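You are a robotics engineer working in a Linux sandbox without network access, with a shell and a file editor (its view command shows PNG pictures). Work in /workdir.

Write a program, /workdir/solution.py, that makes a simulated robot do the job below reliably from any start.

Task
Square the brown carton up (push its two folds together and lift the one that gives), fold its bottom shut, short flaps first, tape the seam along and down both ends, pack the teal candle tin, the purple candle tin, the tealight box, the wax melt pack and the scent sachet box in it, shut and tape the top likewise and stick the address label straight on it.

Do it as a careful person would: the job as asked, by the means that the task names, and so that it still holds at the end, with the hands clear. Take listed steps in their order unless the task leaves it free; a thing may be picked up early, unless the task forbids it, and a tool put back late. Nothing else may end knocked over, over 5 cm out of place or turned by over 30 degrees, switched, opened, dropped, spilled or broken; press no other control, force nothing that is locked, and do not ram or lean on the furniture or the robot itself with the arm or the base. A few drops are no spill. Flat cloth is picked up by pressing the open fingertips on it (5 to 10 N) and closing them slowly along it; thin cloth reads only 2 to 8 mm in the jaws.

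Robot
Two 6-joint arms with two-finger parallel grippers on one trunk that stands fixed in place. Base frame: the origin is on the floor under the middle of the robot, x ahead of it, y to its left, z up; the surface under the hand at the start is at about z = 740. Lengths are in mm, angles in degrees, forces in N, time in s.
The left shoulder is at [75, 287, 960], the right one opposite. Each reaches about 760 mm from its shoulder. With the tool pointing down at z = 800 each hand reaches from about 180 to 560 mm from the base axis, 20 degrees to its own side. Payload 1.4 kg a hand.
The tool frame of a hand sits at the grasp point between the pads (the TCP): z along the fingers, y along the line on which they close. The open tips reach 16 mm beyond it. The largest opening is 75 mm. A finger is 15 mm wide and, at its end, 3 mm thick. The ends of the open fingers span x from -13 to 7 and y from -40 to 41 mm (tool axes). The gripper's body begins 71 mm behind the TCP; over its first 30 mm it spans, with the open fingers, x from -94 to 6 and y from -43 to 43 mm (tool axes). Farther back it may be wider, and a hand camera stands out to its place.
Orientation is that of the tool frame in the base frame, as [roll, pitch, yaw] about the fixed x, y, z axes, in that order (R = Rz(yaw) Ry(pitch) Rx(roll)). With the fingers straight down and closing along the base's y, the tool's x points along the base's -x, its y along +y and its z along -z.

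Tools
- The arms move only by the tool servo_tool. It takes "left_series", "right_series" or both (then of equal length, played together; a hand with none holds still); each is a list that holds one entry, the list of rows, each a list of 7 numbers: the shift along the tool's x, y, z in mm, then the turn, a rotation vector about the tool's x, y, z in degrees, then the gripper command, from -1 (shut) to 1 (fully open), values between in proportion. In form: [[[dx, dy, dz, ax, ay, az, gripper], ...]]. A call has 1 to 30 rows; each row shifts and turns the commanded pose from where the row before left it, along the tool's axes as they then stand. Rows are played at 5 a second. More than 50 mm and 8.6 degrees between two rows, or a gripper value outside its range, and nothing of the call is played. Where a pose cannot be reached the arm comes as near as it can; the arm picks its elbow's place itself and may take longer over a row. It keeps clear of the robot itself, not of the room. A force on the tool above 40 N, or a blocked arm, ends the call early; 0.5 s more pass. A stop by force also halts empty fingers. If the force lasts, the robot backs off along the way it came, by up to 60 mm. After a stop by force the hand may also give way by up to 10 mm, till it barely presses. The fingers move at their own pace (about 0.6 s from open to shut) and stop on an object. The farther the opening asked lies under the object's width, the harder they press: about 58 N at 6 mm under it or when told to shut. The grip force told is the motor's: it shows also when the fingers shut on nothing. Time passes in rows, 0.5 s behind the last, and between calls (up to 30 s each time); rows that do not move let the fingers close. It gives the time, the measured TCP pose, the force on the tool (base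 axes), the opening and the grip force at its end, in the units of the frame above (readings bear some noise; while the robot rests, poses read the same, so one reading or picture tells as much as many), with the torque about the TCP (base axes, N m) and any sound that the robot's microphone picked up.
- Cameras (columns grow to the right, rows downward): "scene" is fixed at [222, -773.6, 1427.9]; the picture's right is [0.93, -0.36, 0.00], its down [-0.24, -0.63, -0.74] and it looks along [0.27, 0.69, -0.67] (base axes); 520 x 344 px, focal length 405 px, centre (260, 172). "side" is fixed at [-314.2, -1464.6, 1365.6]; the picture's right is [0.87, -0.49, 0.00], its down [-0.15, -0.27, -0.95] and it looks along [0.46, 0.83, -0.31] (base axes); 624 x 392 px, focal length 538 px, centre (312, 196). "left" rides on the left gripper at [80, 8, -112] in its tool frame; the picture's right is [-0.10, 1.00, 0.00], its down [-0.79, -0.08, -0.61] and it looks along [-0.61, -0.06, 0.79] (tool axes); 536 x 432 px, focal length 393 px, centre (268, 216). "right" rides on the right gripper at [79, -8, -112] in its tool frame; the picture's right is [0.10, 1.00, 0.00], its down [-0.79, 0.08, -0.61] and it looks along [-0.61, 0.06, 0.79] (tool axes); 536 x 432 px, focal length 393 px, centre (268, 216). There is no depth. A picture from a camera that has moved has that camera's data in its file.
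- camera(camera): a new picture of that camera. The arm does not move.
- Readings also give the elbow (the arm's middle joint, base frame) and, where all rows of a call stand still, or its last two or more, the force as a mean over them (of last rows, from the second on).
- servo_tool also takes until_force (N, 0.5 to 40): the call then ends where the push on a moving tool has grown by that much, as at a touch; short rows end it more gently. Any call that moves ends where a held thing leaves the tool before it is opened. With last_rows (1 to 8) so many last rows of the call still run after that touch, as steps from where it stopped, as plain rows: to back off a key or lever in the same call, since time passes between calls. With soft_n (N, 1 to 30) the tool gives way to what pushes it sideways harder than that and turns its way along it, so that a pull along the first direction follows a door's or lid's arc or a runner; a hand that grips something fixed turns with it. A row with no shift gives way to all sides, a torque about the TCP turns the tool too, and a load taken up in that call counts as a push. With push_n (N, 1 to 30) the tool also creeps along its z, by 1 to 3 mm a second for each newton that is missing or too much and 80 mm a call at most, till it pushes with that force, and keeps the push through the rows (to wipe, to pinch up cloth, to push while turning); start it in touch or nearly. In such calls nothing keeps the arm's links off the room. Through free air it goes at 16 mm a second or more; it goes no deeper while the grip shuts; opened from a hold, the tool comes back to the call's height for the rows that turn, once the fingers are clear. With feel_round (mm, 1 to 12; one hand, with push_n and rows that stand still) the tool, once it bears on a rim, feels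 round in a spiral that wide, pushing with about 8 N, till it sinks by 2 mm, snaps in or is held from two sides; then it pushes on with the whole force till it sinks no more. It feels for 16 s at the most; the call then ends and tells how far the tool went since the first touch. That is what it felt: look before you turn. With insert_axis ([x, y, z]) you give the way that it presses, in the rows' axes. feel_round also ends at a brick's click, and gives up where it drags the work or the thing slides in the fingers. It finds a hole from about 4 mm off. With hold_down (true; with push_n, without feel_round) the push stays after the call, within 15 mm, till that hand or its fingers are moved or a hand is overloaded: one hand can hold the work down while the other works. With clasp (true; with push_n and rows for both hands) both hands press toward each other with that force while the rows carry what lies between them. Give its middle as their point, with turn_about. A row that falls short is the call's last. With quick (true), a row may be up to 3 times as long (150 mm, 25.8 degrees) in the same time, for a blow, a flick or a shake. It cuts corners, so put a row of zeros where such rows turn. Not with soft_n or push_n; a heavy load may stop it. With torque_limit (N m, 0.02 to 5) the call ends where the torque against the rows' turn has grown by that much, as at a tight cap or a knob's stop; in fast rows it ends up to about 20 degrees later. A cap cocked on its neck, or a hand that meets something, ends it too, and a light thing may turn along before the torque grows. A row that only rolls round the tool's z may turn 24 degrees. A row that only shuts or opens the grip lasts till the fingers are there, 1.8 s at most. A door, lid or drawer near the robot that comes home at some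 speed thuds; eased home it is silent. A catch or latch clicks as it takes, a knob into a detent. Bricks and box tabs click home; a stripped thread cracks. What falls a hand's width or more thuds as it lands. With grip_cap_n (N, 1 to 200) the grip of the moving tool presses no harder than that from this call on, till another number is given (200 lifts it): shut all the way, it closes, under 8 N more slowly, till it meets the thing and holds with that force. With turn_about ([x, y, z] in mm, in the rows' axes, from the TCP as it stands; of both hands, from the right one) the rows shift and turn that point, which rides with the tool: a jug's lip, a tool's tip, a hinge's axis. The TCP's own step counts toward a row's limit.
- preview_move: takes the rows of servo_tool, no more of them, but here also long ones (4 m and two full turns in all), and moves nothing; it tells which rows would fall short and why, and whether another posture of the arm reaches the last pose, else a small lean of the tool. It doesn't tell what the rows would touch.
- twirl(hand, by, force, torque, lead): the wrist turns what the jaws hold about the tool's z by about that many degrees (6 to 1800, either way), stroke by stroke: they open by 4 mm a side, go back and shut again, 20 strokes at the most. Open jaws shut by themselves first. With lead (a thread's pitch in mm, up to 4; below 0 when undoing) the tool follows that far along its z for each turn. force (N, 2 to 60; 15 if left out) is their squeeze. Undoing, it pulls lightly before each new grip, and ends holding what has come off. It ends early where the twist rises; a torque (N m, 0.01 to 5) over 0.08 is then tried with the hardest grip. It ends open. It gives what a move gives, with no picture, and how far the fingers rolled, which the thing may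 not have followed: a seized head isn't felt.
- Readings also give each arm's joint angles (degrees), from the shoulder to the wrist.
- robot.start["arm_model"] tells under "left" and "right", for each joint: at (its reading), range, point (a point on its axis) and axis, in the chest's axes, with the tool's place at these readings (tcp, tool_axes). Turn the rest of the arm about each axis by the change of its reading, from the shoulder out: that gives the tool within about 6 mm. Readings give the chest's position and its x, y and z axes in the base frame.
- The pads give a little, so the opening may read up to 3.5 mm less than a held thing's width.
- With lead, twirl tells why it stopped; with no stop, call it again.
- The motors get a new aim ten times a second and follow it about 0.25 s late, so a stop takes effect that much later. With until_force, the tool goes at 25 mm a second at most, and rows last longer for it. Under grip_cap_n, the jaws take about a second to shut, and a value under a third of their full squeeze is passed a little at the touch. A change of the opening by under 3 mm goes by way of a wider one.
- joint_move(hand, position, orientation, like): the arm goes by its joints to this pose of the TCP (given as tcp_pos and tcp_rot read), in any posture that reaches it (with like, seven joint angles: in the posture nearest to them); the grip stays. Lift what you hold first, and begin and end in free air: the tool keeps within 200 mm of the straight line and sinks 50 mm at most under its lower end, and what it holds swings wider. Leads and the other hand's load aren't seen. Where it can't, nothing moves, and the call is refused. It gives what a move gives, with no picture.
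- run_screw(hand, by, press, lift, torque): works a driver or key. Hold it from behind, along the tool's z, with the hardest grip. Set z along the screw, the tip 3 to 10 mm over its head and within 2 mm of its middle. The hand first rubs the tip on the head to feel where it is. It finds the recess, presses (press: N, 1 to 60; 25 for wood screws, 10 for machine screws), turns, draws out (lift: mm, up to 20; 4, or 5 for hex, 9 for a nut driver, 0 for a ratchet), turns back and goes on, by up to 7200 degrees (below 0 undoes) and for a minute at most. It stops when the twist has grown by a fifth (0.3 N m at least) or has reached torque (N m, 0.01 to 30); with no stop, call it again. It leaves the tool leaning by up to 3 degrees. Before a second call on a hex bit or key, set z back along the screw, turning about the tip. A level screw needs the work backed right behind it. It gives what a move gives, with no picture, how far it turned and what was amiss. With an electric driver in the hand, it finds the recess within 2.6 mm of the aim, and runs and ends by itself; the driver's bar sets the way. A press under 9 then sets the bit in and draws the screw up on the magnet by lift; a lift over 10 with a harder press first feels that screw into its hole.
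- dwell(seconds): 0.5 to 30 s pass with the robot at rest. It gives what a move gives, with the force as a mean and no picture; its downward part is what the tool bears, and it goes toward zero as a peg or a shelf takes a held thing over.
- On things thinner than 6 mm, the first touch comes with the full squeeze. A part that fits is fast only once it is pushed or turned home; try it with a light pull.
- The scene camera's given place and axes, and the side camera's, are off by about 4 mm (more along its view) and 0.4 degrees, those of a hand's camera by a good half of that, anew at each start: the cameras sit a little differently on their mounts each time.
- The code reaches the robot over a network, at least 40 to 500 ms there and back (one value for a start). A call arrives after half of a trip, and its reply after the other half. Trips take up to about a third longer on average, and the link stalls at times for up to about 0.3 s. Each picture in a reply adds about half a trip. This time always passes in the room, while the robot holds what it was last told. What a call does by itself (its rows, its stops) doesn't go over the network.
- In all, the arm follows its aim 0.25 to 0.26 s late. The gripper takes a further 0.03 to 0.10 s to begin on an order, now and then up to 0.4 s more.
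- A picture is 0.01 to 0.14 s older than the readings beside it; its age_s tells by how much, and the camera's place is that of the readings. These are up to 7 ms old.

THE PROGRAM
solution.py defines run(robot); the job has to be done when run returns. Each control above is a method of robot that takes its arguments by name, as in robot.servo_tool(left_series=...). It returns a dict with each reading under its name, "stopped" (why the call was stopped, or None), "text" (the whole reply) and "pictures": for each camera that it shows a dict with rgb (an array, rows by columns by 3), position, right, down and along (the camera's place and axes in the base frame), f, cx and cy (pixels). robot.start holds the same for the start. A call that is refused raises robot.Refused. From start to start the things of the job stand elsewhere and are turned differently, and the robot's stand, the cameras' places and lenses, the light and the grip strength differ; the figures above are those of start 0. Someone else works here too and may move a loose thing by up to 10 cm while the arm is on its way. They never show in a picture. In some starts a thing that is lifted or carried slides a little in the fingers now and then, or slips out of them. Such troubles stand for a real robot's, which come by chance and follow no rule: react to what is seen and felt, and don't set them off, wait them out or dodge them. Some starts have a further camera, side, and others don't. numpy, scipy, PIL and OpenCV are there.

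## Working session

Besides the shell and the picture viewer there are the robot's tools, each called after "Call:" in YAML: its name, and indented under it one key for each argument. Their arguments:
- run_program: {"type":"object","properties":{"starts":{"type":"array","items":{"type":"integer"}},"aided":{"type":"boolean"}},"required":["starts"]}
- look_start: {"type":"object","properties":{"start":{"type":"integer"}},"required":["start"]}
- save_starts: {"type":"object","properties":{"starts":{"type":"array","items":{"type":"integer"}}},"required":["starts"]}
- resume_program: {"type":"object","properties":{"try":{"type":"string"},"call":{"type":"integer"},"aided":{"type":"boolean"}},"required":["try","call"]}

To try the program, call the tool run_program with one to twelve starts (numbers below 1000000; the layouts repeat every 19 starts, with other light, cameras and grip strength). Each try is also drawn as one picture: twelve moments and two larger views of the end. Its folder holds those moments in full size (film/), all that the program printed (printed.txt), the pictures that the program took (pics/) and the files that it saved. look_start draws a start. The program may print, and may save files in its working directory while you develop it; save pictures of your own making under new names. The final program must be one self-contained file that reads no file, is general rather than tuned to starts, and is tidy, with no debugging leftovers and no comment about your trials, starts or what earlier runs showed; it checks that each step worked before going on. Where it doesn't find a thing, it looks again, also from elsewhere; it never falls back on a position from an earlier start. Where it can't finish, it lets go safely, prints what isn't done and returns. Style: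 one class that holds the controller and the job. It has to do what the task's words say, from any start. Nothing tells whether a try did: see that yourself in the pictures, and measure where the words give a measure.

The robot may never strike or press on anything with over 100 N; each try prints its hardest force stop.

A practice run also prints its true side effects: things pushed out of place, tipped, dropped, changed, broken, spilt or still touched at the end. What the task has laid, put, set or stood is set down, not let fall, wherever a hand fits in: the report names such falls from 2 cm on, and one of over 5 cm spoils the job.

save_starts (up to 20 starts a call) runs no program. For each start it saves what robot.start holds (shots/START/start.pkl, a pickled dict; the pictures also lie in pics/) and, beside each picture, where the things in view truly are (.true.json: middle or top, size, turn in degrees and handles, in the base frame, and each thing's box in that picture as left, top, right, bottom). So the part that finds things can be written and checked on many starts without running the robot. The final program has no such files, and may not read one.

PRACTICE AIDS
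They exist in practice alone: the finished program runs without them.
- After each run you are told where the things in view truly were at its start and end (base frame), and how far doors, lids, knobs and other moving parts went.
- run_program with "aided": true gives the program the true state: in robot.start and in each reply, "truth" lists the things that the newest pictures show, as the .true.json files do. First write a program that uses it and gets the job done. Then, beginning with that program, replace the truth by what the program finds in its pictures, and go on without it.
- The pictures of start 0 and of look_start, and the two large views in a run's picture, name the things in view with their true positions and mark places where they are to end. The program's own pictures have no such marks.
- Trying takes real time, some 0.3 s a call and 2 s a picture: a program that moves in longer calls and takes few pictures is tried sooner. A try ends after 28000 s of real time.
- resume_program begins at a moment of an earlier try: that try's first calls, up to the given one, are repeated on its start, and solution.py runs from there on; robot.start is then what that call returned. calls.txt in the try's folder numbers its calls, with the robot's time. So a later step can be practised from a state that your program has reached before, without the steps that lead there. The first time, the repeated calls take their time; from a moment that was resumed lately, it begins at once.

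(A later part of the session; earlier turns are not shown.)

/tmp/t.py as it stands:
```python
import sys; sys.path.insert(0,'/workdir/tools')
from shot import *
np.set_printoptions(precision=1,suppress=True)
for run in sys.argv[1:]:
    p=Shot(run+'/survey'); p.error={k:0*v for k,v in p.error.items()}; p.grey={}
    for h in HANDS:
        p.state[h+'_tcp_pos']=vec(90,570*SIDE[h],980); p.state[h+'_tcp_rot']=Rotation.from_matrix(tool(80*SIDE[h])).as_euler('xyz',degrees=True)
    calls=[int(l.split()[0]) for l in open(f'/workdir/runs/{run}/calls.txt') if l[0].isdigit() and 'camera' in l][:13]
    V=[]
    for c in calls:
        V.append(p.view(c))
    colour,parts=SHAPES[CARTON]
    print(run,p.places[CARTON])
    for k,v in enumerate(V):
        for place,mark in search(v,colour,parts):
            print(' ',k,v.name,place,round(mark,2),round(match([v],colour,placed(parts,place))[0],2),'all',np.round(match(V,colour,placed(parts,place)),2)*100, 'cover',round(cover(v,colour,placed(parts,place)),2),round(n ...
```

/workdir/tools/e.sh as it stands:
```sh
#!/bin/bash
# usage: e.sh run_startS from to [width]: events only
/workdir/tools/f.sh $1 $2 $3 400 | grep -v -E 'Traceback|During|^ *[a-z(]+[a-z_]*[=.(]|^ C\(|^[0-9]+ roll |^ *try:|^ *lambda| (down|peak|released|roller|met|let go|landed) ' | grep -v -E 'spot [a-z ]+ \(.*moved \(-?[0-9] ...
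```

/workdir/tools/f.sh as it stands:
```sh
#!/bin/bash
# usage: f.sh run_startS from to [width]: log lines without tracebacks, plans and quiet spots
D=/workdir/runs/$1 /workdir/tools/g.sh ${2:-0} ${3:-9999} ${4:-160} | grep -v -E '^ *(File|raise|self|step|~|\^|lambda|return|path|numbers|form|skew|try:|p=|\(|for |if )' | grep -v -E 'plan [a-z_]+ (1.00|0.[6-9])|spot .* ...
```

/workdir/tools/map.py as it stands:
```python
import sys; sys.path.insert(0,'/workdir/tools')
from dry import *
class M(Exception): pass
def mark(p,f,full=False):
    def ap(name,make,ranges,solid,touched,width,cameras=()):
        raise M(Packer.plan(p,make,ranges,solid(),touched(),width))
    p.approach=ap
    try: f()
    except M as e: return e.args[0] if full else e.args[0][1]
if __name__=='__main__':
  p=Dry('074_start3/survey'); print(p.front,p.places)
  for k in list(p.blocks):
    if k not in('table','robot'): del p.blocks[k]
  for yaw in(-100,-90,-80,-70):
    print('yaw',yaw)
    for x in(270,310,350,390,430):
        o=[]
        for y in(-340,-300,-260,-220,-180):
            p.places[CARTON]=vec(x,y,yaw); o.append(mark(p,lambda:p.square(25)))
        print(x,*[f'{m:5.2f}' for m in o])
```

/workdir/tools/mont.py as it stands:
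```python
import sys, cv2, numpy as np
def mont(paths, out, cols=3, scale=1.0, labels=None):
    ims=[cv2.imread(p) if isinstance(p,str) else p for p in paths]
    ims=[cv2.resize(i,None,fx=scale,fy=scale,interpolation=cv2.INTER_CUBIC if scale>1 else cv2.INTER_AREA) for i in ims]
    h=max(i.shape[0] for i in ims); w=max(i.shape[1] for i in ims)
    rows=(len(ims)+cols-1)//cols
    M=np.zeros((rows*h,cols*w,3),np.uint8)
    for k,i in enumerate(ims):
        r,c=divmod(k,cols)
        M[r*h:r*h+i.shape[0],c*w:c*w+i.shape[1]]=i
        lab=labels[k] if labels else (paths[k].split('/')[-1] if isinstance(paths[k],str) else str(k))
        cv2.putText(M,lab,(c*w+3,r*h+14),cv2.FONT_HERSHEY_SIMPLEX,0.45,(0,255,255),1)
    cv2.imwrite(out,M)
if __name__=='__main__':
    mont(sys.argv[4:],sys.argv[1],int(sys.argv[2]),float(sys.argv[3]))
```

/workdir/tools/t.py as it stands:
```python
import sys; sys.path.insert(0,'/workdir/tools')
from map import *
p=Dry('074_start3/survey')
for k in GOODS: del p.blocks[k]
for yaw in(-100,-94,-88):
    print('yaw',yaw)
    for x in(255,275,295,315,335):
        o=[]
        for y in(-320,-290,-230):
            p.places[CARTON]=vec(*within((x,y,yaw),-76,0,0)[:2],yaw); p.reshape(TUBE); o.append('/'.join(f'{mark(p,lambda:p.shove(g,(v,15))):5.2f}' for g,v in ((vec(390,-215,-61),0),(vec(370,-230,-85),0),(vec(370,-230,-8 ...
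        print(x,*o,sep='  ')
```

```bash
cd /workdir; tools/e.sh 115_start102 0 1200 150 | grep -v "spot\|plan\|took\|put \|rims\|low " | sed 's/ c(-.*//' | cut -c1-170 | tail -90
```

```text
##### teal call 513 t 1068.9
 why right slack -99@0 q[ 40. nan nan nan 83. 146.]; gap nan@0
561 shown purple candle tin 368.0 C(502 -78 792)y-55t90
563 shown purple candle tin 1472.0 C(502 -78 792)y-55t90
##### purple call 563 t 1160.3
 why right slack -99@0 q[ 57. nan nan nan 98. -121.]; gap nan@0
607 shown tealight box 2448.0 C(497 -86 792)y-54t90
##### tealight call 607 t 1239.8
 why right slack -99@0 q[ 39. nan nan nan 100. -86.]; gap nan@0
 why left slack -99@1 q[ 5. nan nan nan 53. -36.]; gap nan@1
 why right slack -99@0 q[ 36. nan nan nan 89. -89.]; gap nan@0
622 dragged 1 True C(497 -86 792)y-54t90
 why right slack -99@0 q[ 39. nan nan nan 100. -85.]; gap nan@0
 why left slack -99@1 q[ 1. nan nan nan 55. 135.]; gap nan@1
 why right slack -99@0 q[ 35. nan nan nan 86. -89.]; gap nan@0
640 dragged 1 True C(497 -86 792)y-54t90
 why right slack -99@0 q[ 39. nan nan nan 100. -86.]; gap nan@0
 why left slack -99@0 q[ 2. nan nan nan 64. 131.]; gap nan@0
 why right slack -99@0 q[ 36. nan nan nan 88. -89.]; gap nan@0
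657 dragged 1 True C(497 -86 792)y-54t90
 why right slack -99@0 q[ 39. nan nan nan 100. -85.]; gap nan@0
 why left slack -99@1 q[ 2. nan nan nan 55. 135.]; gap nan@1
 why right slack -99@0 q[ 35. nan nan nan 85. -89.]; gap nan@0
 STOP 669 stopped in row 3 (left hand): force 40 N 
669 dragged 1 True C(497 -86 792)y-54t90
672 realign right 2 0.4 C(497 -86 792)y-54t90
673 realign left 6 1.2 C(497 -86 792)y-54t90
676 realign left 9 0.7 C(497 -86 792)y-54t90
 why right slack -99@0 q[ 39. nan nan nan 100. -85.]; gap nan@0
 why left slack -99@1 q[ 2. nan nan nan 55. 135.]; gap nan@1
 why right slack -99@0 q[ 35. nan nan nan 85. -89.]; gap nan@0
680 realign left 1 0.6 C(497 -86 792)y-54t90
692 dragged 1 True C(497 -86 792)y-54t90
 why right slack -99@0 q[28. nan nan nan 80. 92.]; gap nan@0
 why left slack -99@1 q[ 6. nan nan nan 48. -45.]; gap nan@1
 why right slack -99@0 q[26. nan nan nan 76. 91.]; gap nan@0
711 dragged 1 True C(497 -86 792)y-54t90
 why right slack -99@0 q[26. nan nan nan 80. 84.]; gap nan@0
 why right slack -99@0 q[31. nan nan nan 96. 89.]; gap nan@0
742 sides [((0.73), array([90., 46., 24.])), ((0.98), array([90., 24., 46.]))] C(497 -86 792)y-54t90
 why right slack -99@0 q[29. nan nan nan 80. 85.]; gap nan@0
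 why right slack -99@0 q[33. nan nan nan 93. 89.]; gap nan@0
785 shown wax melt pack 3408.0 C(497 -86 792)y-54t90
##### wax call 785 t 1577.6
 why right slack -99@0 q[ 49. nan nan nan 103. -87.]; gap nan@0
 why right slack -99@0 q[ 47. nan nan nan 93. -90.]; gap nan@0
840 shown scent sachet box 2848.0 C(497 -89 792)y-54t90
##### scent call 840 t 1695.8
 STOP 864 stopped in row 2 (right hand): force 53 N 
864 held [[0.9, 0.6, 0.6, 2.9, 6.7, 4.6], [5.9, 5.8, 4.3, 2.6, 2.2, 18.1]] miss [22. 41.] C(505 -95 792)y-52t90
866 realign left 8 2.0 C(505 -95 792)y-52t90
868 realign right 10 2.8 C(505 -95 792)y-52t90
 STOP 880 stopped in row 2 (right hand): force 43 N 
880 held [[1.5, 2.2, 0.8, 1.2, 2.0, 4.9], [1.0, 0.9, 1.5, 3.2, 3.2, 13.4]] miss [20. 42.] C(517 -92 792)y-47t90
882 realign left 7 2.5 C(516 -93 792)y-48t90
884 realign right 16 3.7 C(516 -93 792)y-48t90
887 realign left 2 0.9 C(516 -93 792)y-48t90
888 realign right 1 0.8 C(516 -93 792)y-48t90
 STOP 899 stopped in row 3 (right hand): force 41 N 
899 held [[0.8, 0.8, 1.0, 1.2, 2.0, 3.1], [0.8, 0.2, 1.2, 3.2, 3.9, 12.9]] miss [20. 42.] C(521 -88 792)y-44t90
 !! 901 right row 5 (row 5: joint 4 at its end (1 is at the shoulder); short by 6.0 mm and 0.0 degrees) 
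902 realign left 19 1.9 C(521 -88 792)y-44t90
904 realign right 15 2.2 C(521 -88 792)y-44t90
907 realign left 2 0.5 C(521 -88 792)y-44t90
908 realign right 7 0.8 C(521 -88 792)y-44t90
917 shoved 11.1 C(506 -82 792)y-55t90
 STOP 934 stopped in row 2 (right hand): force 51 N 
934 held [[4.0, 3.6, 2.0, 2.4, 3.3, 3.2], [0.4, 1.4, 1.5, 2.8, 5.9, 20.1]] miss [23. 42.] C(507 -81 792)y-54t90
936 realign right 11 1.0 C(507 -81 792)y-54t90
938 realign left 6 1.7 C(507 -81 792)y-54t90
 STOP 953 stopped in row 3 (right hand): force 46 N 
953 held [[2.3, 3.3, 1.2, 1.7, 3.5, 2.9, 5.2], [0.6, 1.8, 1.1, 3.9, 5.9, 19.5, 13.6]] miss [17. 49.] C(524 -70 792)y-44t90
957 realign right 7 5.0 C(520 -79 792)y-48t90
977 held [[3.2, 4.1, 4.8, 7.7, 8.7, 11.3, 10.9, 11.3]] miss [39. 7.] C(561 -34 792)y-44t90
981 realign left 20 2.4 C(533 -58 792)y-44t90
983 realign right 1 1.0 C(533 -58 792)y-44t90
986 realign left 3 0.5 C(533 -58 792)y-44t90
995 shoved 9.8 C(514 -80 792)y-57t90
1015 held [[4.1, 3.7, 4.1, 4.1, 5.2, 5.0, 4.5, 5.3], [0.4, 4.0, 5.9, 2.9, 2.4, 1.6, 7.5, 4.5]] miss [5. 2.] C(513 -80 792)y-57t90
1035 held [[3.4, 4.6, 4.8, 5.9, 6.6, 3.4, 5.4, 9.0]] miss [9. 2.] C(536 -63 792)y-56t90
##### near2 call 1038 t 2097.8
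1060 held [[3.5, 11.7, 11.9, 3.0, 6.7, 5.2, 5.5, 5.9]] miss [3. 1.] C(525 -57 792)y-51t90
##### shut2 call 1062 t 2139.9
1084 shoved 8.0 C(527 -167 792)y-68t90
1096 seam -2.0 -0.3 0.114 0.007 C(527 -167 792)y-68t90
1103 gun 21.7 C(527 -167 792)y-68t90
 why left slack 23@0 q[29. 58. 65. 19. 34. -2.]; solid 91 table ball -10 moment 0; touched 19 carton ball -42 moment 0; gap 22@5
 why right slack 17@12 q[ 56. 8. 143. -43. 130. -20.]; solid 10 table ball -63 moment 12; touched 70 carton ball -10 moment 12; gap 22@5
1151 taped C(530 -167 792)y-66t90 G(375 -6 919)t92
CAPPED
```

```bash
cd /workdir; python3 tools/mont.py view/a.png 3 1.0 runs/115_start97/pics/004_scene.png runs/115_start97/v075_scene.jpg runs/115_start97/v103_scene.jpg runs/115_start97/v106_scene.jpg runs/115_start97/v160_scene.jpg runs/115_start97/v165_*.jpg runs/115_start97/v16[1-6]_right.jpg 2>&1 | tail -3; ls runs/115_start97/v16*; python3 /tmp/t.py 115_start97
```

```text
         ~~~~~~~~~~^^^^^^^^^^^^^^^^^^^^^^^^^^^^^^^^^^^^^^^^^^^^^^^^^^^^^^^^^^^^^^^^^^^^^^^^^^^^^^^^^^^^^^^
cv2.error: OpenCV(4.12.0) /io/opencv/modules/imgproc/src/resize.cpp:4208: error: (-215:Assertion failed) !ssize.empty() in function 'resize'

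runs/115_start97/v160_scene.jpg
runs/115_start97/v164_right.jpg
runs/115_start97/v166_scene.jpg
115_start97 [ 272.9 -242.3 -179.2]
  3 left [ 272.6 -268.     4.6] 0.13 0.74 all [ 15. 356.] cover 0.88 0.59
  8 right [ 341.1 -288.6  -90.5] 0.03 0.62 all [ 13. 404.] cover 0.88 0.7
```

View /workdir/view/a.png

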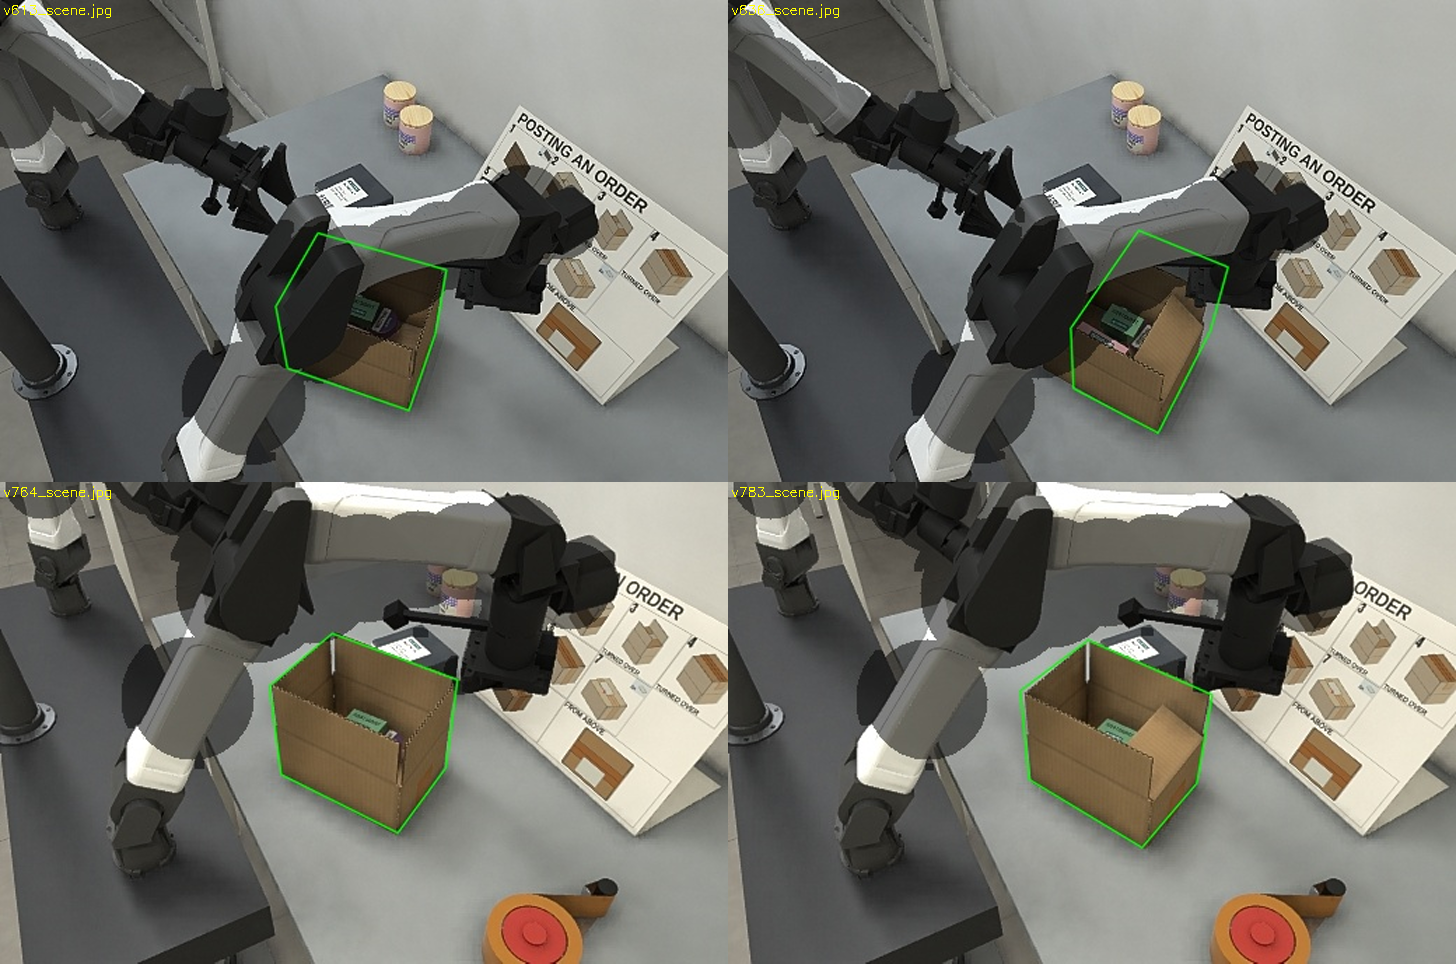

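```bash
cd /workdir; R=runs/115_start97; python3 tools/mont.py view/b.png 3 1.0 $(ls $R/pics/00[1-9]_scene.png | head -1) $R/v075_scene.jpg $R/v103_scene.jpg $R/v106_scene.jpg $R/v166_scene.jpg $R/v164_right.jpg 2>&1 | tail -3; grep -n "^COLOURS" -A6 src/*.py | cut -c1-170
```

```text
src/a_head.py:76:COLOURS = {'teal': ((160, 190), (0.28, 1), (0.15, 9)), 'purple': ((260, 325), (0.17, 1), (0.12, 9)),
src/a_head.py-77-           'yellow': ((35, 56), (0.42, 1), (0.25, 9)), 'pink': ((-18, 15), (0.14, 0.5), (0.45, 9)),
src/a_head.py-78-           'green': ((95, 152), (0.12, 0.6), (0.3, 9)), 'red': ((-10, 14), (0.36, 1), (0.2, 9)),
src/a_head.py-79-           'brown': ((21, 37), (0.26, 1), (0.2, 9)), 'tape': ((18, 35), (0.56, 1), (0.2, 9)),
src/a_head.py-80-           'white': ((0, 360), (0, 0.2), (1.2, 9)), 'black': ((0, 360), (0, 0.35), (0, 0.62))}
src/a_head.py-81-GLOSSY = ('teal', 'purple')
src/a_head.py-82-
```

View /workdir/view/b.png

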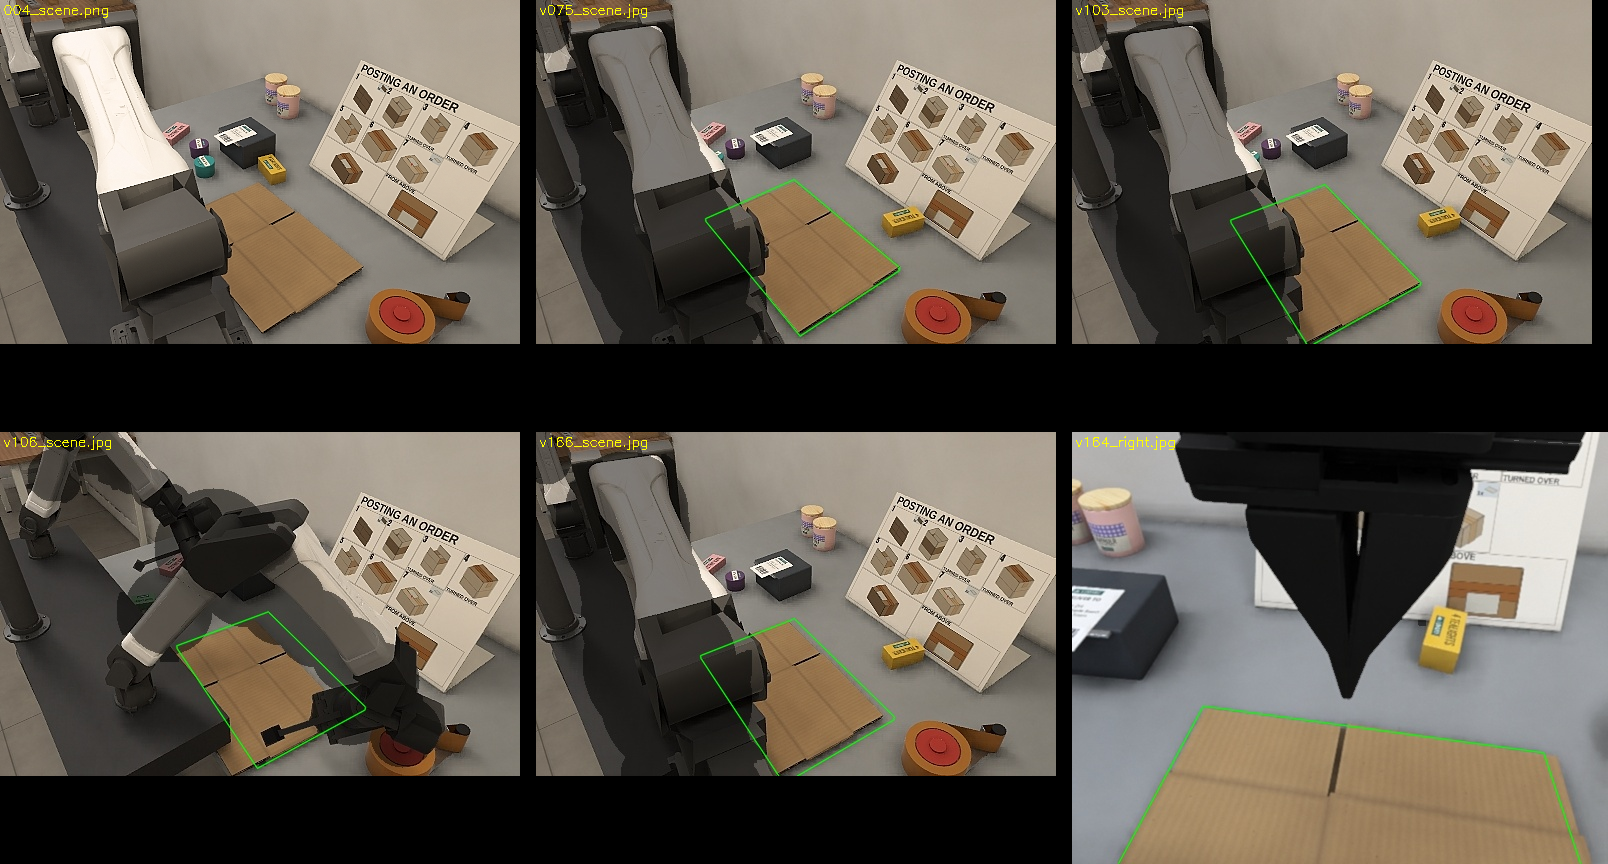

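```bash
cd /workdir; awk '$1+0>=607 && $1+0<=786' runs/115_start102/log.txt | grep -v why | sed 's/ C(.*//; s/np.int64//g' | cut -c1-150 | grep -v "plan carrying" | head -60; sed -n 25,30p src/a_head.py
```

```text
607 shown tealight box 2448.0 R(445 -137 948)(-0 -0 -1)
607 plan stage 1.00 [401.  59. 152.] 0.0s
607 plan draw_in 1.00 [-13.  59. -35.] 0.1s
611 spot wax melt pack (739 139 -51) moved (2 1 4) 0.87 1.00 err (-12 0 5)
622 dragged 1 True L(655 125 745)(2 2 4)
624 spot wax melt pack (743 142 -56) moved (80 26 -5) 0.88 1.00 err (-8 3 0)
625 plan stage 1.00 [399.  54. 156.] 0.0s
625 plan draw_in 0.99 [ -7.  58. -44.] 0.1s
628 spot wax melt pack (740 139 -51) moved (-3 -3 5) 0.85 1.00 err (-11 0 5)
640 dragged 1 True L(654 124 744)(3 3 4)
642 spot wax melt pack (741 142 -55) moved (78 26 -4) 0.93 1.00 err (-10 3 1)
643 plan stage 1.00 [397.  64. 151.] 0.0s
643 plan draw_in 1.00 [-10.  60. -40.] 0.1s
646 spot wax melt pack (740 139 -51) moved (-1 -3 4) 0.87 1.00 err (-11 0 5)
657 dragged 1 True L(651 120 745)(3 2 5)
659 spot wax melt pack (741 142 -56) moved (77 26 -5) 0.90 1.00 err (-10 3 -0)
660 plan stage 1.00 [401.  61. 150.] 0.0s
660 plan draw_in 1.00 [-13.  60. -38.] 0.1s
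663 spot wax melt pack (740 139 -51) moved (-1 -3 5) 0.87 1.00 err (-11 0 5)
669 dragged 1 True L(694 129 749)(2 -0 0)
671 spot wax melt pack FAILED
672 realign right 2 0.4 L(688 129 797)(1 0 -2)
673 realign left 6 1.2 L(502 182 946)(-1 1 -1)
676 realign left 9 0.7
678 spot wax melt pack (740 140 -56) moved (77 24 -5) 0.93 1.85 err (-10 1 -0)
678 plan stage 1.00 [401.  59. 157.] 0.0s
678 plan draw_in 1.00 [-10.  59. -46.] 0.1s
680 realign left 1 0.6 L(746 140 824)(-6 2 1)
681 spot wax melt pack (739 138 -53) moved (-1 -2 3) 0.83 1.00 err (-11 -1 3)
692 dragged 1 True L(652 120 745)(6 -0 3)
694 spot wax melt pack (700 128 -64) moved (37 13 -11) 0.64 0.98 err (-2 7 1)
695 plan stage 1.00 [400.  58. 154.] 0.0s
695 plan draw_in 1.00 [-17.  50.   3.] 0.1s
698 spot wax melt pack (697 139 -65) moved (-3 11 -1) 0.86 0.98 err (-5 18 -0)
711 dragged 1 True L(627 103 780)(5 2 11)
713 spot wax melt pack (641 77 -57) moved (14 -22 8) 0.71 0.52 err (21 -14 2)
714 plan stage 1.00 [399.  61. 149.] 0.0s
716 spot wax melt pack FAILED
720 spot wax melt pack (620 96 -59) moved (-21 19 -1) 0.60 2.00 err (0 5 0)
722 spot wax melt pack FAILED
726 spot wax melt pack (621 96 -59) moved (1 0 0) 0.57 2.00 err (1 5 0)
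733 took wax melt pack 23.5 L(624 97 747)(-1 -0 1)
736 spot wax melt pack FAILED
742 sides [(np.float64(0.73), array([90., 46., 24.])), (np.float64(0.98), array([90., 24., 46.]))]
742 spot wax melt pack (621 99 -56) moved (-0 0 -0) 1.00 1.85 err (-11 1 2)
742 plan stage 1.00 [400.  56. 159.] 0.0s
744 spot wax melt pack (621 100 -58) moved (1 1 -1) 1.00 0.65 err (-11 2 0)
750 took wax melt pack 23.9 L(620 106 765)(-3 1 0)
756 put wax melt pack [-1.5  1.8 -2. ] L(395 57 767)(-1 -0 3)
760 spot wax melt pack (407 52 -20) moved (7 -4 0) 1.00 0.57 err (-8 -0 1)
761 trouble Traceback (most recent call last):
764 spot wax melt pack (407 53 -20) moved (1 1 -0) 1.00 0.85 err (-8 1 1)
769 took wax melt pack 23.8 R(413 53 759)(-1 -2 1)
771 spot carton (430 -138 -53) moved (-8 -6 1) 0.97 0.97 err (-7 -4 1)
775 rims [] R(427 -111 973)(-3 -2 -2)
775 rims [(0), (1)] R(427 -111 973)(-3 -2 -2)
778 low [-3.6 -4.  -2.4] R(404 -127 835)(1 0 -1)
782 put wax melt pack [-1.2  0.  -1.3] R(402 -131 809)(1 0 -1)
785 shown wax melt pack 3408.0 R(426 -111 963)(-2 -1 -1)
785 plan stage 1.00 [401.  51. 148.] 0.0s
LEVER = np.array([7, 7, 6, 4, 3, 2.0])                   # about how far a degree moves the hand
ARM_GAP, BODY_GAP = 12.0, 4.0                            # the arms come no nearer to each other and to the body
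BODY = [((35, 0, 835), (125, 435, 25)), ((-50, 0, 1300), (30, 30, 450)),     # boxes: centre and half size
        ((60, 300, 900), (45, 45, 50)), ((60, -300, 900), (45, 45, 50))]
ARM_SPREAD = [0.4, 0.8, 1.0, 2, 2, 3, 0.6, 0.6, 1.5, 2, 2, 2]     # how far joints and tool are apt to be off
SCENE_SPREAD = [0.4, 0.4, 0.4, 4, 4, 8]
```

```bash
cd /workdir; wc -l src/*.py; cat src/c_survey.py; cat tools/final.py
```

```text
   326 src/a_head.py
   291 src/a_sight.py
   368 src/b_motion.py
   228 src/c_survey.py
   274 src/d_goods.py
   438 src/e_square.py
   396 src/f_carton.py
   122 src/g_label.py
   149 src/h_job.py
  2592 total

    # Sight

    def look(self, camera):
        """A new view of a camera: its picture in hue, saturation and brightness, and what the robot hides in it."""
        picture = self.robot.camera(camera=camera)['pictures'][camera]
        view = SimpleNamespace(
            name=camera, focus=picture['f'], centre=vec(picture['cx'], picture['cy']) - 0.5, patches={},
            stated=(vec(*picture['position']), np.array([picture[key] for key in ('right', 'down', 'along')]).T),
            tool=self.reading(camera) if camera in HANDS else None)
        view.camera = true_camera(view, self.error[camera])
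        rgb = cv2.GaussianBlur(np.float32(picture['rgb']), (0, 0), 0.7)
        height, width = rgb.shape[:2]
        spots = cast(view, np.stack(np.meshgrid(np.arange(0, width, 4), np.arange(0, height, 4)), -1), TABLE)
        coarse = rgb[::4, ::4]
        table = ((np.abs(spots - (480, -130, TABLE)) < (220, 520, 1)).all(-1) & (np.abs(coarse.max(-1) - 160) < 75)
                 & (coarse.min(-1) > 0.75 * coarse.max(-1)))
        greys = self.grey.setdefault(camera, [])
        if table.mean() > 0.1 or not greys:
            greys.append(np.median(coarse[table], 0) if table.any() else vec(150, 150, 150))
        view.hsv = cv2.cvtColor(np.float32(rgb / np.median(greys, 0)), cv2.COLOR_RGB2HSV)
        hidden, near = np.zeros((2, height, width), np.uint8)
        for hand in HANDS:
            centres, radii = hull(hand, self.joints(hand), self.width(hand))
            depths = ((centres - view.camera[0]) @ view.camera[1])[:, 2]
            for pixel, depth, radius in zip(np.round(project(view, centres)).astype(int), depths, radii):
                if depth > radius + 15:
                    cv2.circle(near, pixel.tolist(), int(view.focus * (radius + 18) / depth), 1, -1)
                    if radius > 25 and hand != camera:
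                        cv2.circle(hidden, pixel.tolist(), int(view.focus * (radius + 8) / depth), 1, -1)
        hidden |= cv2.morphologyEx(near & coloured(view, 'black'), cv2.MORPH_OPEN, np.ones((5, 5)))
        view.clear = ndimage.distance_transform_cdt(np.pad(hidden == 0, 1))[1:-1, 1:-1]
        return view

    def calibrate(self, views):
        """Finds the things, and the errors of arms and cameras that make all views agree on their places."""
        sights = []
        for name, (colour, parts) in self.shapes.items():
            found = consensus(views, colour, parts, self.behind)
            if found:
                self.places[name] = found[0][1]
                sights += [(view, name, rim(view, colour, placed(parts, place), 5)) for view, place in found]
        self.adjust(views, sights)
        sights = []
        for name, place in self.places.items():
            colour, parts = self.shapes[name]
            for view in views:
                agreed, share = match([view], colour, placed(parts, place))
                if agreed > 0.5 and share > 0.2:
                    sights.append((view, name, rim(view, colour, placed(parts, place), 3)))
        self.adjust(views, sights)

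    def adjust(self, views, sights):
        """Refines errors and places so that each (view, thing, rim) fits."""
        values = {**self.error, **self.places}
        ends = np.cumsum([len(value) for value in values.values()])
        spans = {name: slice(end - len(values[name]), end) for name, end in zip(values, ends)}
        known = {}

        def residuals(numbers):
            keys = [(k, *numbers[spans[view.name]], *numbers[spans[name]]) for k, (view, name, _) in enumerate(sights)]
            for key, (view, name, pixels) in zip(keys, sights):
                if key not in known:
                    view.camera = true_camera(view, numbers[spans[view.name]])
                    known[key] = misfit(view, pixels[::len(pixels) // 40 + 1],
                                        placed(self.shapes[name][1], numbers[spans[name]]))
            return np.concatenate([known[key] for key in keys])

        places = np.concatenate(list(self.places.values()))
        spread = np.concatenate([ARM_SPREAD, ARM_SPREAD, SCENE_SPREAD]) / 10
        numbers = refine(residuals, np.concatenate(list(values.values())), np.concatenate([0 * spread, places]),
                         np.concatenate([spread, np.full(len(places), 20)]), 7)
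        for name, span in spans.items():
            (self.error if name in self.error else self.places)[name] = numbers[span]
        for view in views:
            view.camera = true_camera(view, self.error[view.name])

    def peek(self, hand, target, distance=380, stance=(0, 15, 0)):
        """Takes a hand to where its camera sees a point, and looks. The stance's yaw counts from the arm's heading."""
        toward = heading(target - vec(60, 300 * SIDE[hand], 0))

        def make(yaw, pitch, roll, away):
            rot = tool(toward + yaw, pitch, roll)
            return {hand: (target - rot @ CAMERA - away[..., None] * (rot @ SIGHT), rot)}

        ranges = [(value - span, value, value + span) for value, span in zip((*stance, distance), (50, 35, 35, 130))]
        numbers, mark = self.plan(make, ranges, self.obstacles())
        if mark > 0.4:
            self.gather({hand: spelled(make, numbers)[hand][0]}, self.grip[hand])
        return self.look(hand)

    def park(self, hand):
        if apart(self.aim[hand], self.homes[hand])[0] > 5:
            self.travel(hand, self.homes[hand])

    def note(self, name, place):
        """Takes note of where a thing lies."""
        self.places[name] = place = np.array(place, float)
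        rot = rz(place[2])
        self.blocks[name] = [block(rot @ (part.min(0) + part.max(0)) / 2 + vec(*place[:2], TABLE), rot,
                                   np.ptp(part, axis=0) / 2) for part in BULK.get(name, self.shapes[name][1])]

    def find_poster(self, views):
        """Finds the poster by the bright edge of its foot."""
        x, y, yaw = np.meshgrid(np.arange(540, 880, 7), np.arange(-450, -60, 20), np.arange(-15, 16, 3))
        rots = rz(yaw.reshape(-1, 1))
        feet = np.stack([x.ravel(), y.ravel(), np.full(x.size, TABLE)], -1)
        lines = feet[:, None] + np.linspace(-210, 210, 22)[:, None] * rots[..., 1]
        best = brightening(views, lines, 9 * rots[..., 0]).argmax()
        foot, board = feet[best], rots[best, 0] @ ry(18)
        self.behind = foot[0] + 50
        self.blocks['poster'] = [block(foot + board @ vec(75, 0, 130), board, (80, 230, 190))]
        self.blocks['decor'] = [block(foot + vec(200, 0, 0), np.eye(3), (80, 1200, 130)),
                                block(foot + vec(260, 0, 0), np.eye(3), (50, 1200, 600))]

    def find_edges(self, views):
        """Finds the table's front and left edges."""
        spots = np.array([self.places[name][:2] for name in GOODS])
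        xs, ys = np.arange(120, spots[:, 0].min() - 20, 4), np.arange(spots[:, 1].max() + 60, 700, 4)
        lines = np.stack(np.meshgrid(xs, np.linspace(-650, 300, 60), TABLE, indexing='ij'), -1)[:, :, 0]
        steps = brightening(views, lines, vec(5, 0, 0))
        self.front = xs[steps > 0.6 * steps.max()].max() if steps.max() > 0 else xs[-1]
        view = self.peek('left', vec(self.front + 170, ys[0] + 110, TABLE), 450)
        self.park('left')
        lines = np.stack(np.meshgrid(self.front + np.linspace(20, 350, 60), ys, TABLE), -1)[:, :, 0]
        steps = np.abs(brightening([view], lines, vec(0, -5, 0)))
        self.left_edge = ys[steps >= 0.6 * steps.max()].min()
        self.log('edge', self.left_edge, steps.max().round(3), np.median(steps).round(3))

    def survey(self):
        """Finds all things and calibrates arms and cameras on them."""
        self.blocks['unknown'] = [block((500, 0, TABLE), np.eye(3), (400, 900, 85)),
                                  block((800, -200, TABLE), np.eye(3), (220, 600, 340))]
        for hand in HANDS:
            self.park(hand)
        views = [self.look('scene')]
        self.find_poster(views)
        seen = {name: consensus(views, *shape, self.behind) for name, shape in self.shapes.items()}
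        seen = {name: vec(*found[0][1][:2], TABLE) for name, found in seen.items() if found}
        goods = np.median([seen[name] for name in GOODS if name in seen] + [vec(self.behind - 300, 120, TABLE)], 0)
        middle = seen.get(CARTON, vec(self.behind - 320, -260, TABLE))
        right = seen.get(GUN, vec(self.behind - 250, -570, TABLE))
        between = (goods + middle) / 2
        for hand, looks in (('left', ((goods, (0, 10, 0)), (goods, (75, 0, 0)), (goods, (-70, 5, 0)),
                                      (goods, (20, 20, 35)), (between, (-10, 15, -30)), (between, (30, 30, 0)))),
                            ('right', ((right, (0, 15, 0)), (middle, (-70, 0, 0)), (middle, (10, 10, 30)),
                                       (between, (70, 5, 0)), (goods, (0, 35, 0)), (between, (-20, 15, -30))))):
            views += [self.peek(hand, target, stance=stance) for target, stance in looks]
            self.park(hand)
        self.calibrate(views)
        self.find_poster(views)
        for name in self.shapes:
            if name not in self.places:
                self.seek(name)
        self.find_edges(views)
        del self.blocks['unknown']
        self.places[CARTON][2] = wrap(self.places[CARTON][2] + 90, 180) - 90
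        self.places[LABEL][2] = wrap(self.places[LABEL][2], 180)
        for name, place in self.places.items():
            self.note(name, place)

    def spot(self, name, views, needed=0.62):
        """Takes note of a thing if the views show it, be it near its last place or elsewhere.

        Returns how well the views agree with it, or 0.
        """
        colour, parts = self.shapes[name]
        last = self.places.get(name)

        def guesses():
            if last is not None:
                yield last
            yield from (place for _, place in consensus(views, colour, parts, self.behind)[:1])

        best, found = None, 0
        for guess in guesses():
            place = fit(views, colour, lambda place: placed(parts, place), guess, (18, 8, 4))
            marks = [match([view], colour, placed(parts, place)) for view in views]
            agreed = max([agreed for agreed, share in marks if share > 0.25], default=0)
            askew = name == CARTON and last is not None and abs(wrap(place[2] - last[2], 180)) > 50
            if agreed > max(needed, 0.86 * askew):
                best, found, needed = place, agreed, agreed + 0.08
            if agreed > 0.85:
                break
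        if best is not None:
            if name == CARTON:
                best[2] = wrap(best[2] + 80, 180) - 80
            elif name != GUN and last is not None:
                best[2] = last[2] + wrap(best[2] - last[2], 180) * (len(parts[0]) < 24)
            self.note(name, best)
        return found

    def approach(self, name, make, ranges, solid, touched, width, cameras=('scene',)):
        """Plans paths at a thing, takes the hands to their beginnings and looks whether it is still there.

        solid and touched are functions that give the blocks. Returns the numbers for make.
        """
        sure = name == CARTON and self.holding
        for _ in range(5):
            before = self.places[name]
            numbers, mark = self.plan(make, ranges, solid(), touched(), width)
            if mark < -0.6:
                raise Failed(f'there is no room for the hands at the {name}')
            self.gather({hand: path[0] for hand, path in spelled(make, numbers).items()}, width)
            if sure:
                return numbers
            agreed = self.spot(name, [self.look(camera) for camera in cameras])
            if not agreed:
                self.seek(name)
                sure = np.abs(self.places[name] - before).max() < 15
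            elif np.abs(self.places[name] - before).max() < 15:
                if name == CARTON and agreed < 0.85:
                    self.note(name, before)
                return numbers
        raise Failed(f'the {name} does not stay in its place')

    def seek(self, name):
        """Looks for a thing from one lookout after the other, the nearest to its last place first."""
        last = self.places.get(name, vec(450, -570 if name == GUN else 100))[:2]
        idle = [hand for hand in HANDS if self.held[hand] is None and hand not in self.holding]
        for hand, target in sorted(LOOKOUTS, key=lambda lookout: np.linalg.norm(lookout[1] - last)):
            if hand in idle:
                view = self.peek(hand, vec(*target, TABLE), 450)
                for free in idle:
                    self.park(free)
                if self.spot(name, [view, self.look('scene')]):
                    return
        raise Failed(f'the {name} is not to be found')
"strips the development lines off packer.py and writes final.py"
import ast,re
src=open('/workdir/packer.py').read(); lines=src.split('\n'); drop=set()
for n in ast.walk(ast.parse(src)):
    if isinstance(n,ast.Expr) and isinstance(n.value,ast.Call) and ast.unparse(n.value.func) in('self.log','self.save','self.cam','cv2.imwrite'): drop|=set(range(n.lineno-1,n.end_lineno))
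out='\n'.join(l for k,l in enumerate(lines) if k not in drop and 'if k < first' not in l).replace('work_through(self, first=0)','work_through(self)')
out=out.rstrip()+'\n\n\ndef run(robot):\n    Packer(robot).work_through()\n'
assert '__import__' not in out; compile(out,'f','exec'); open('/workdir/final.py','w').write(out); print(len(out.split('\n')),'lines; over 120:',sum(len(l)>120 for l in out.split('\n')))
```

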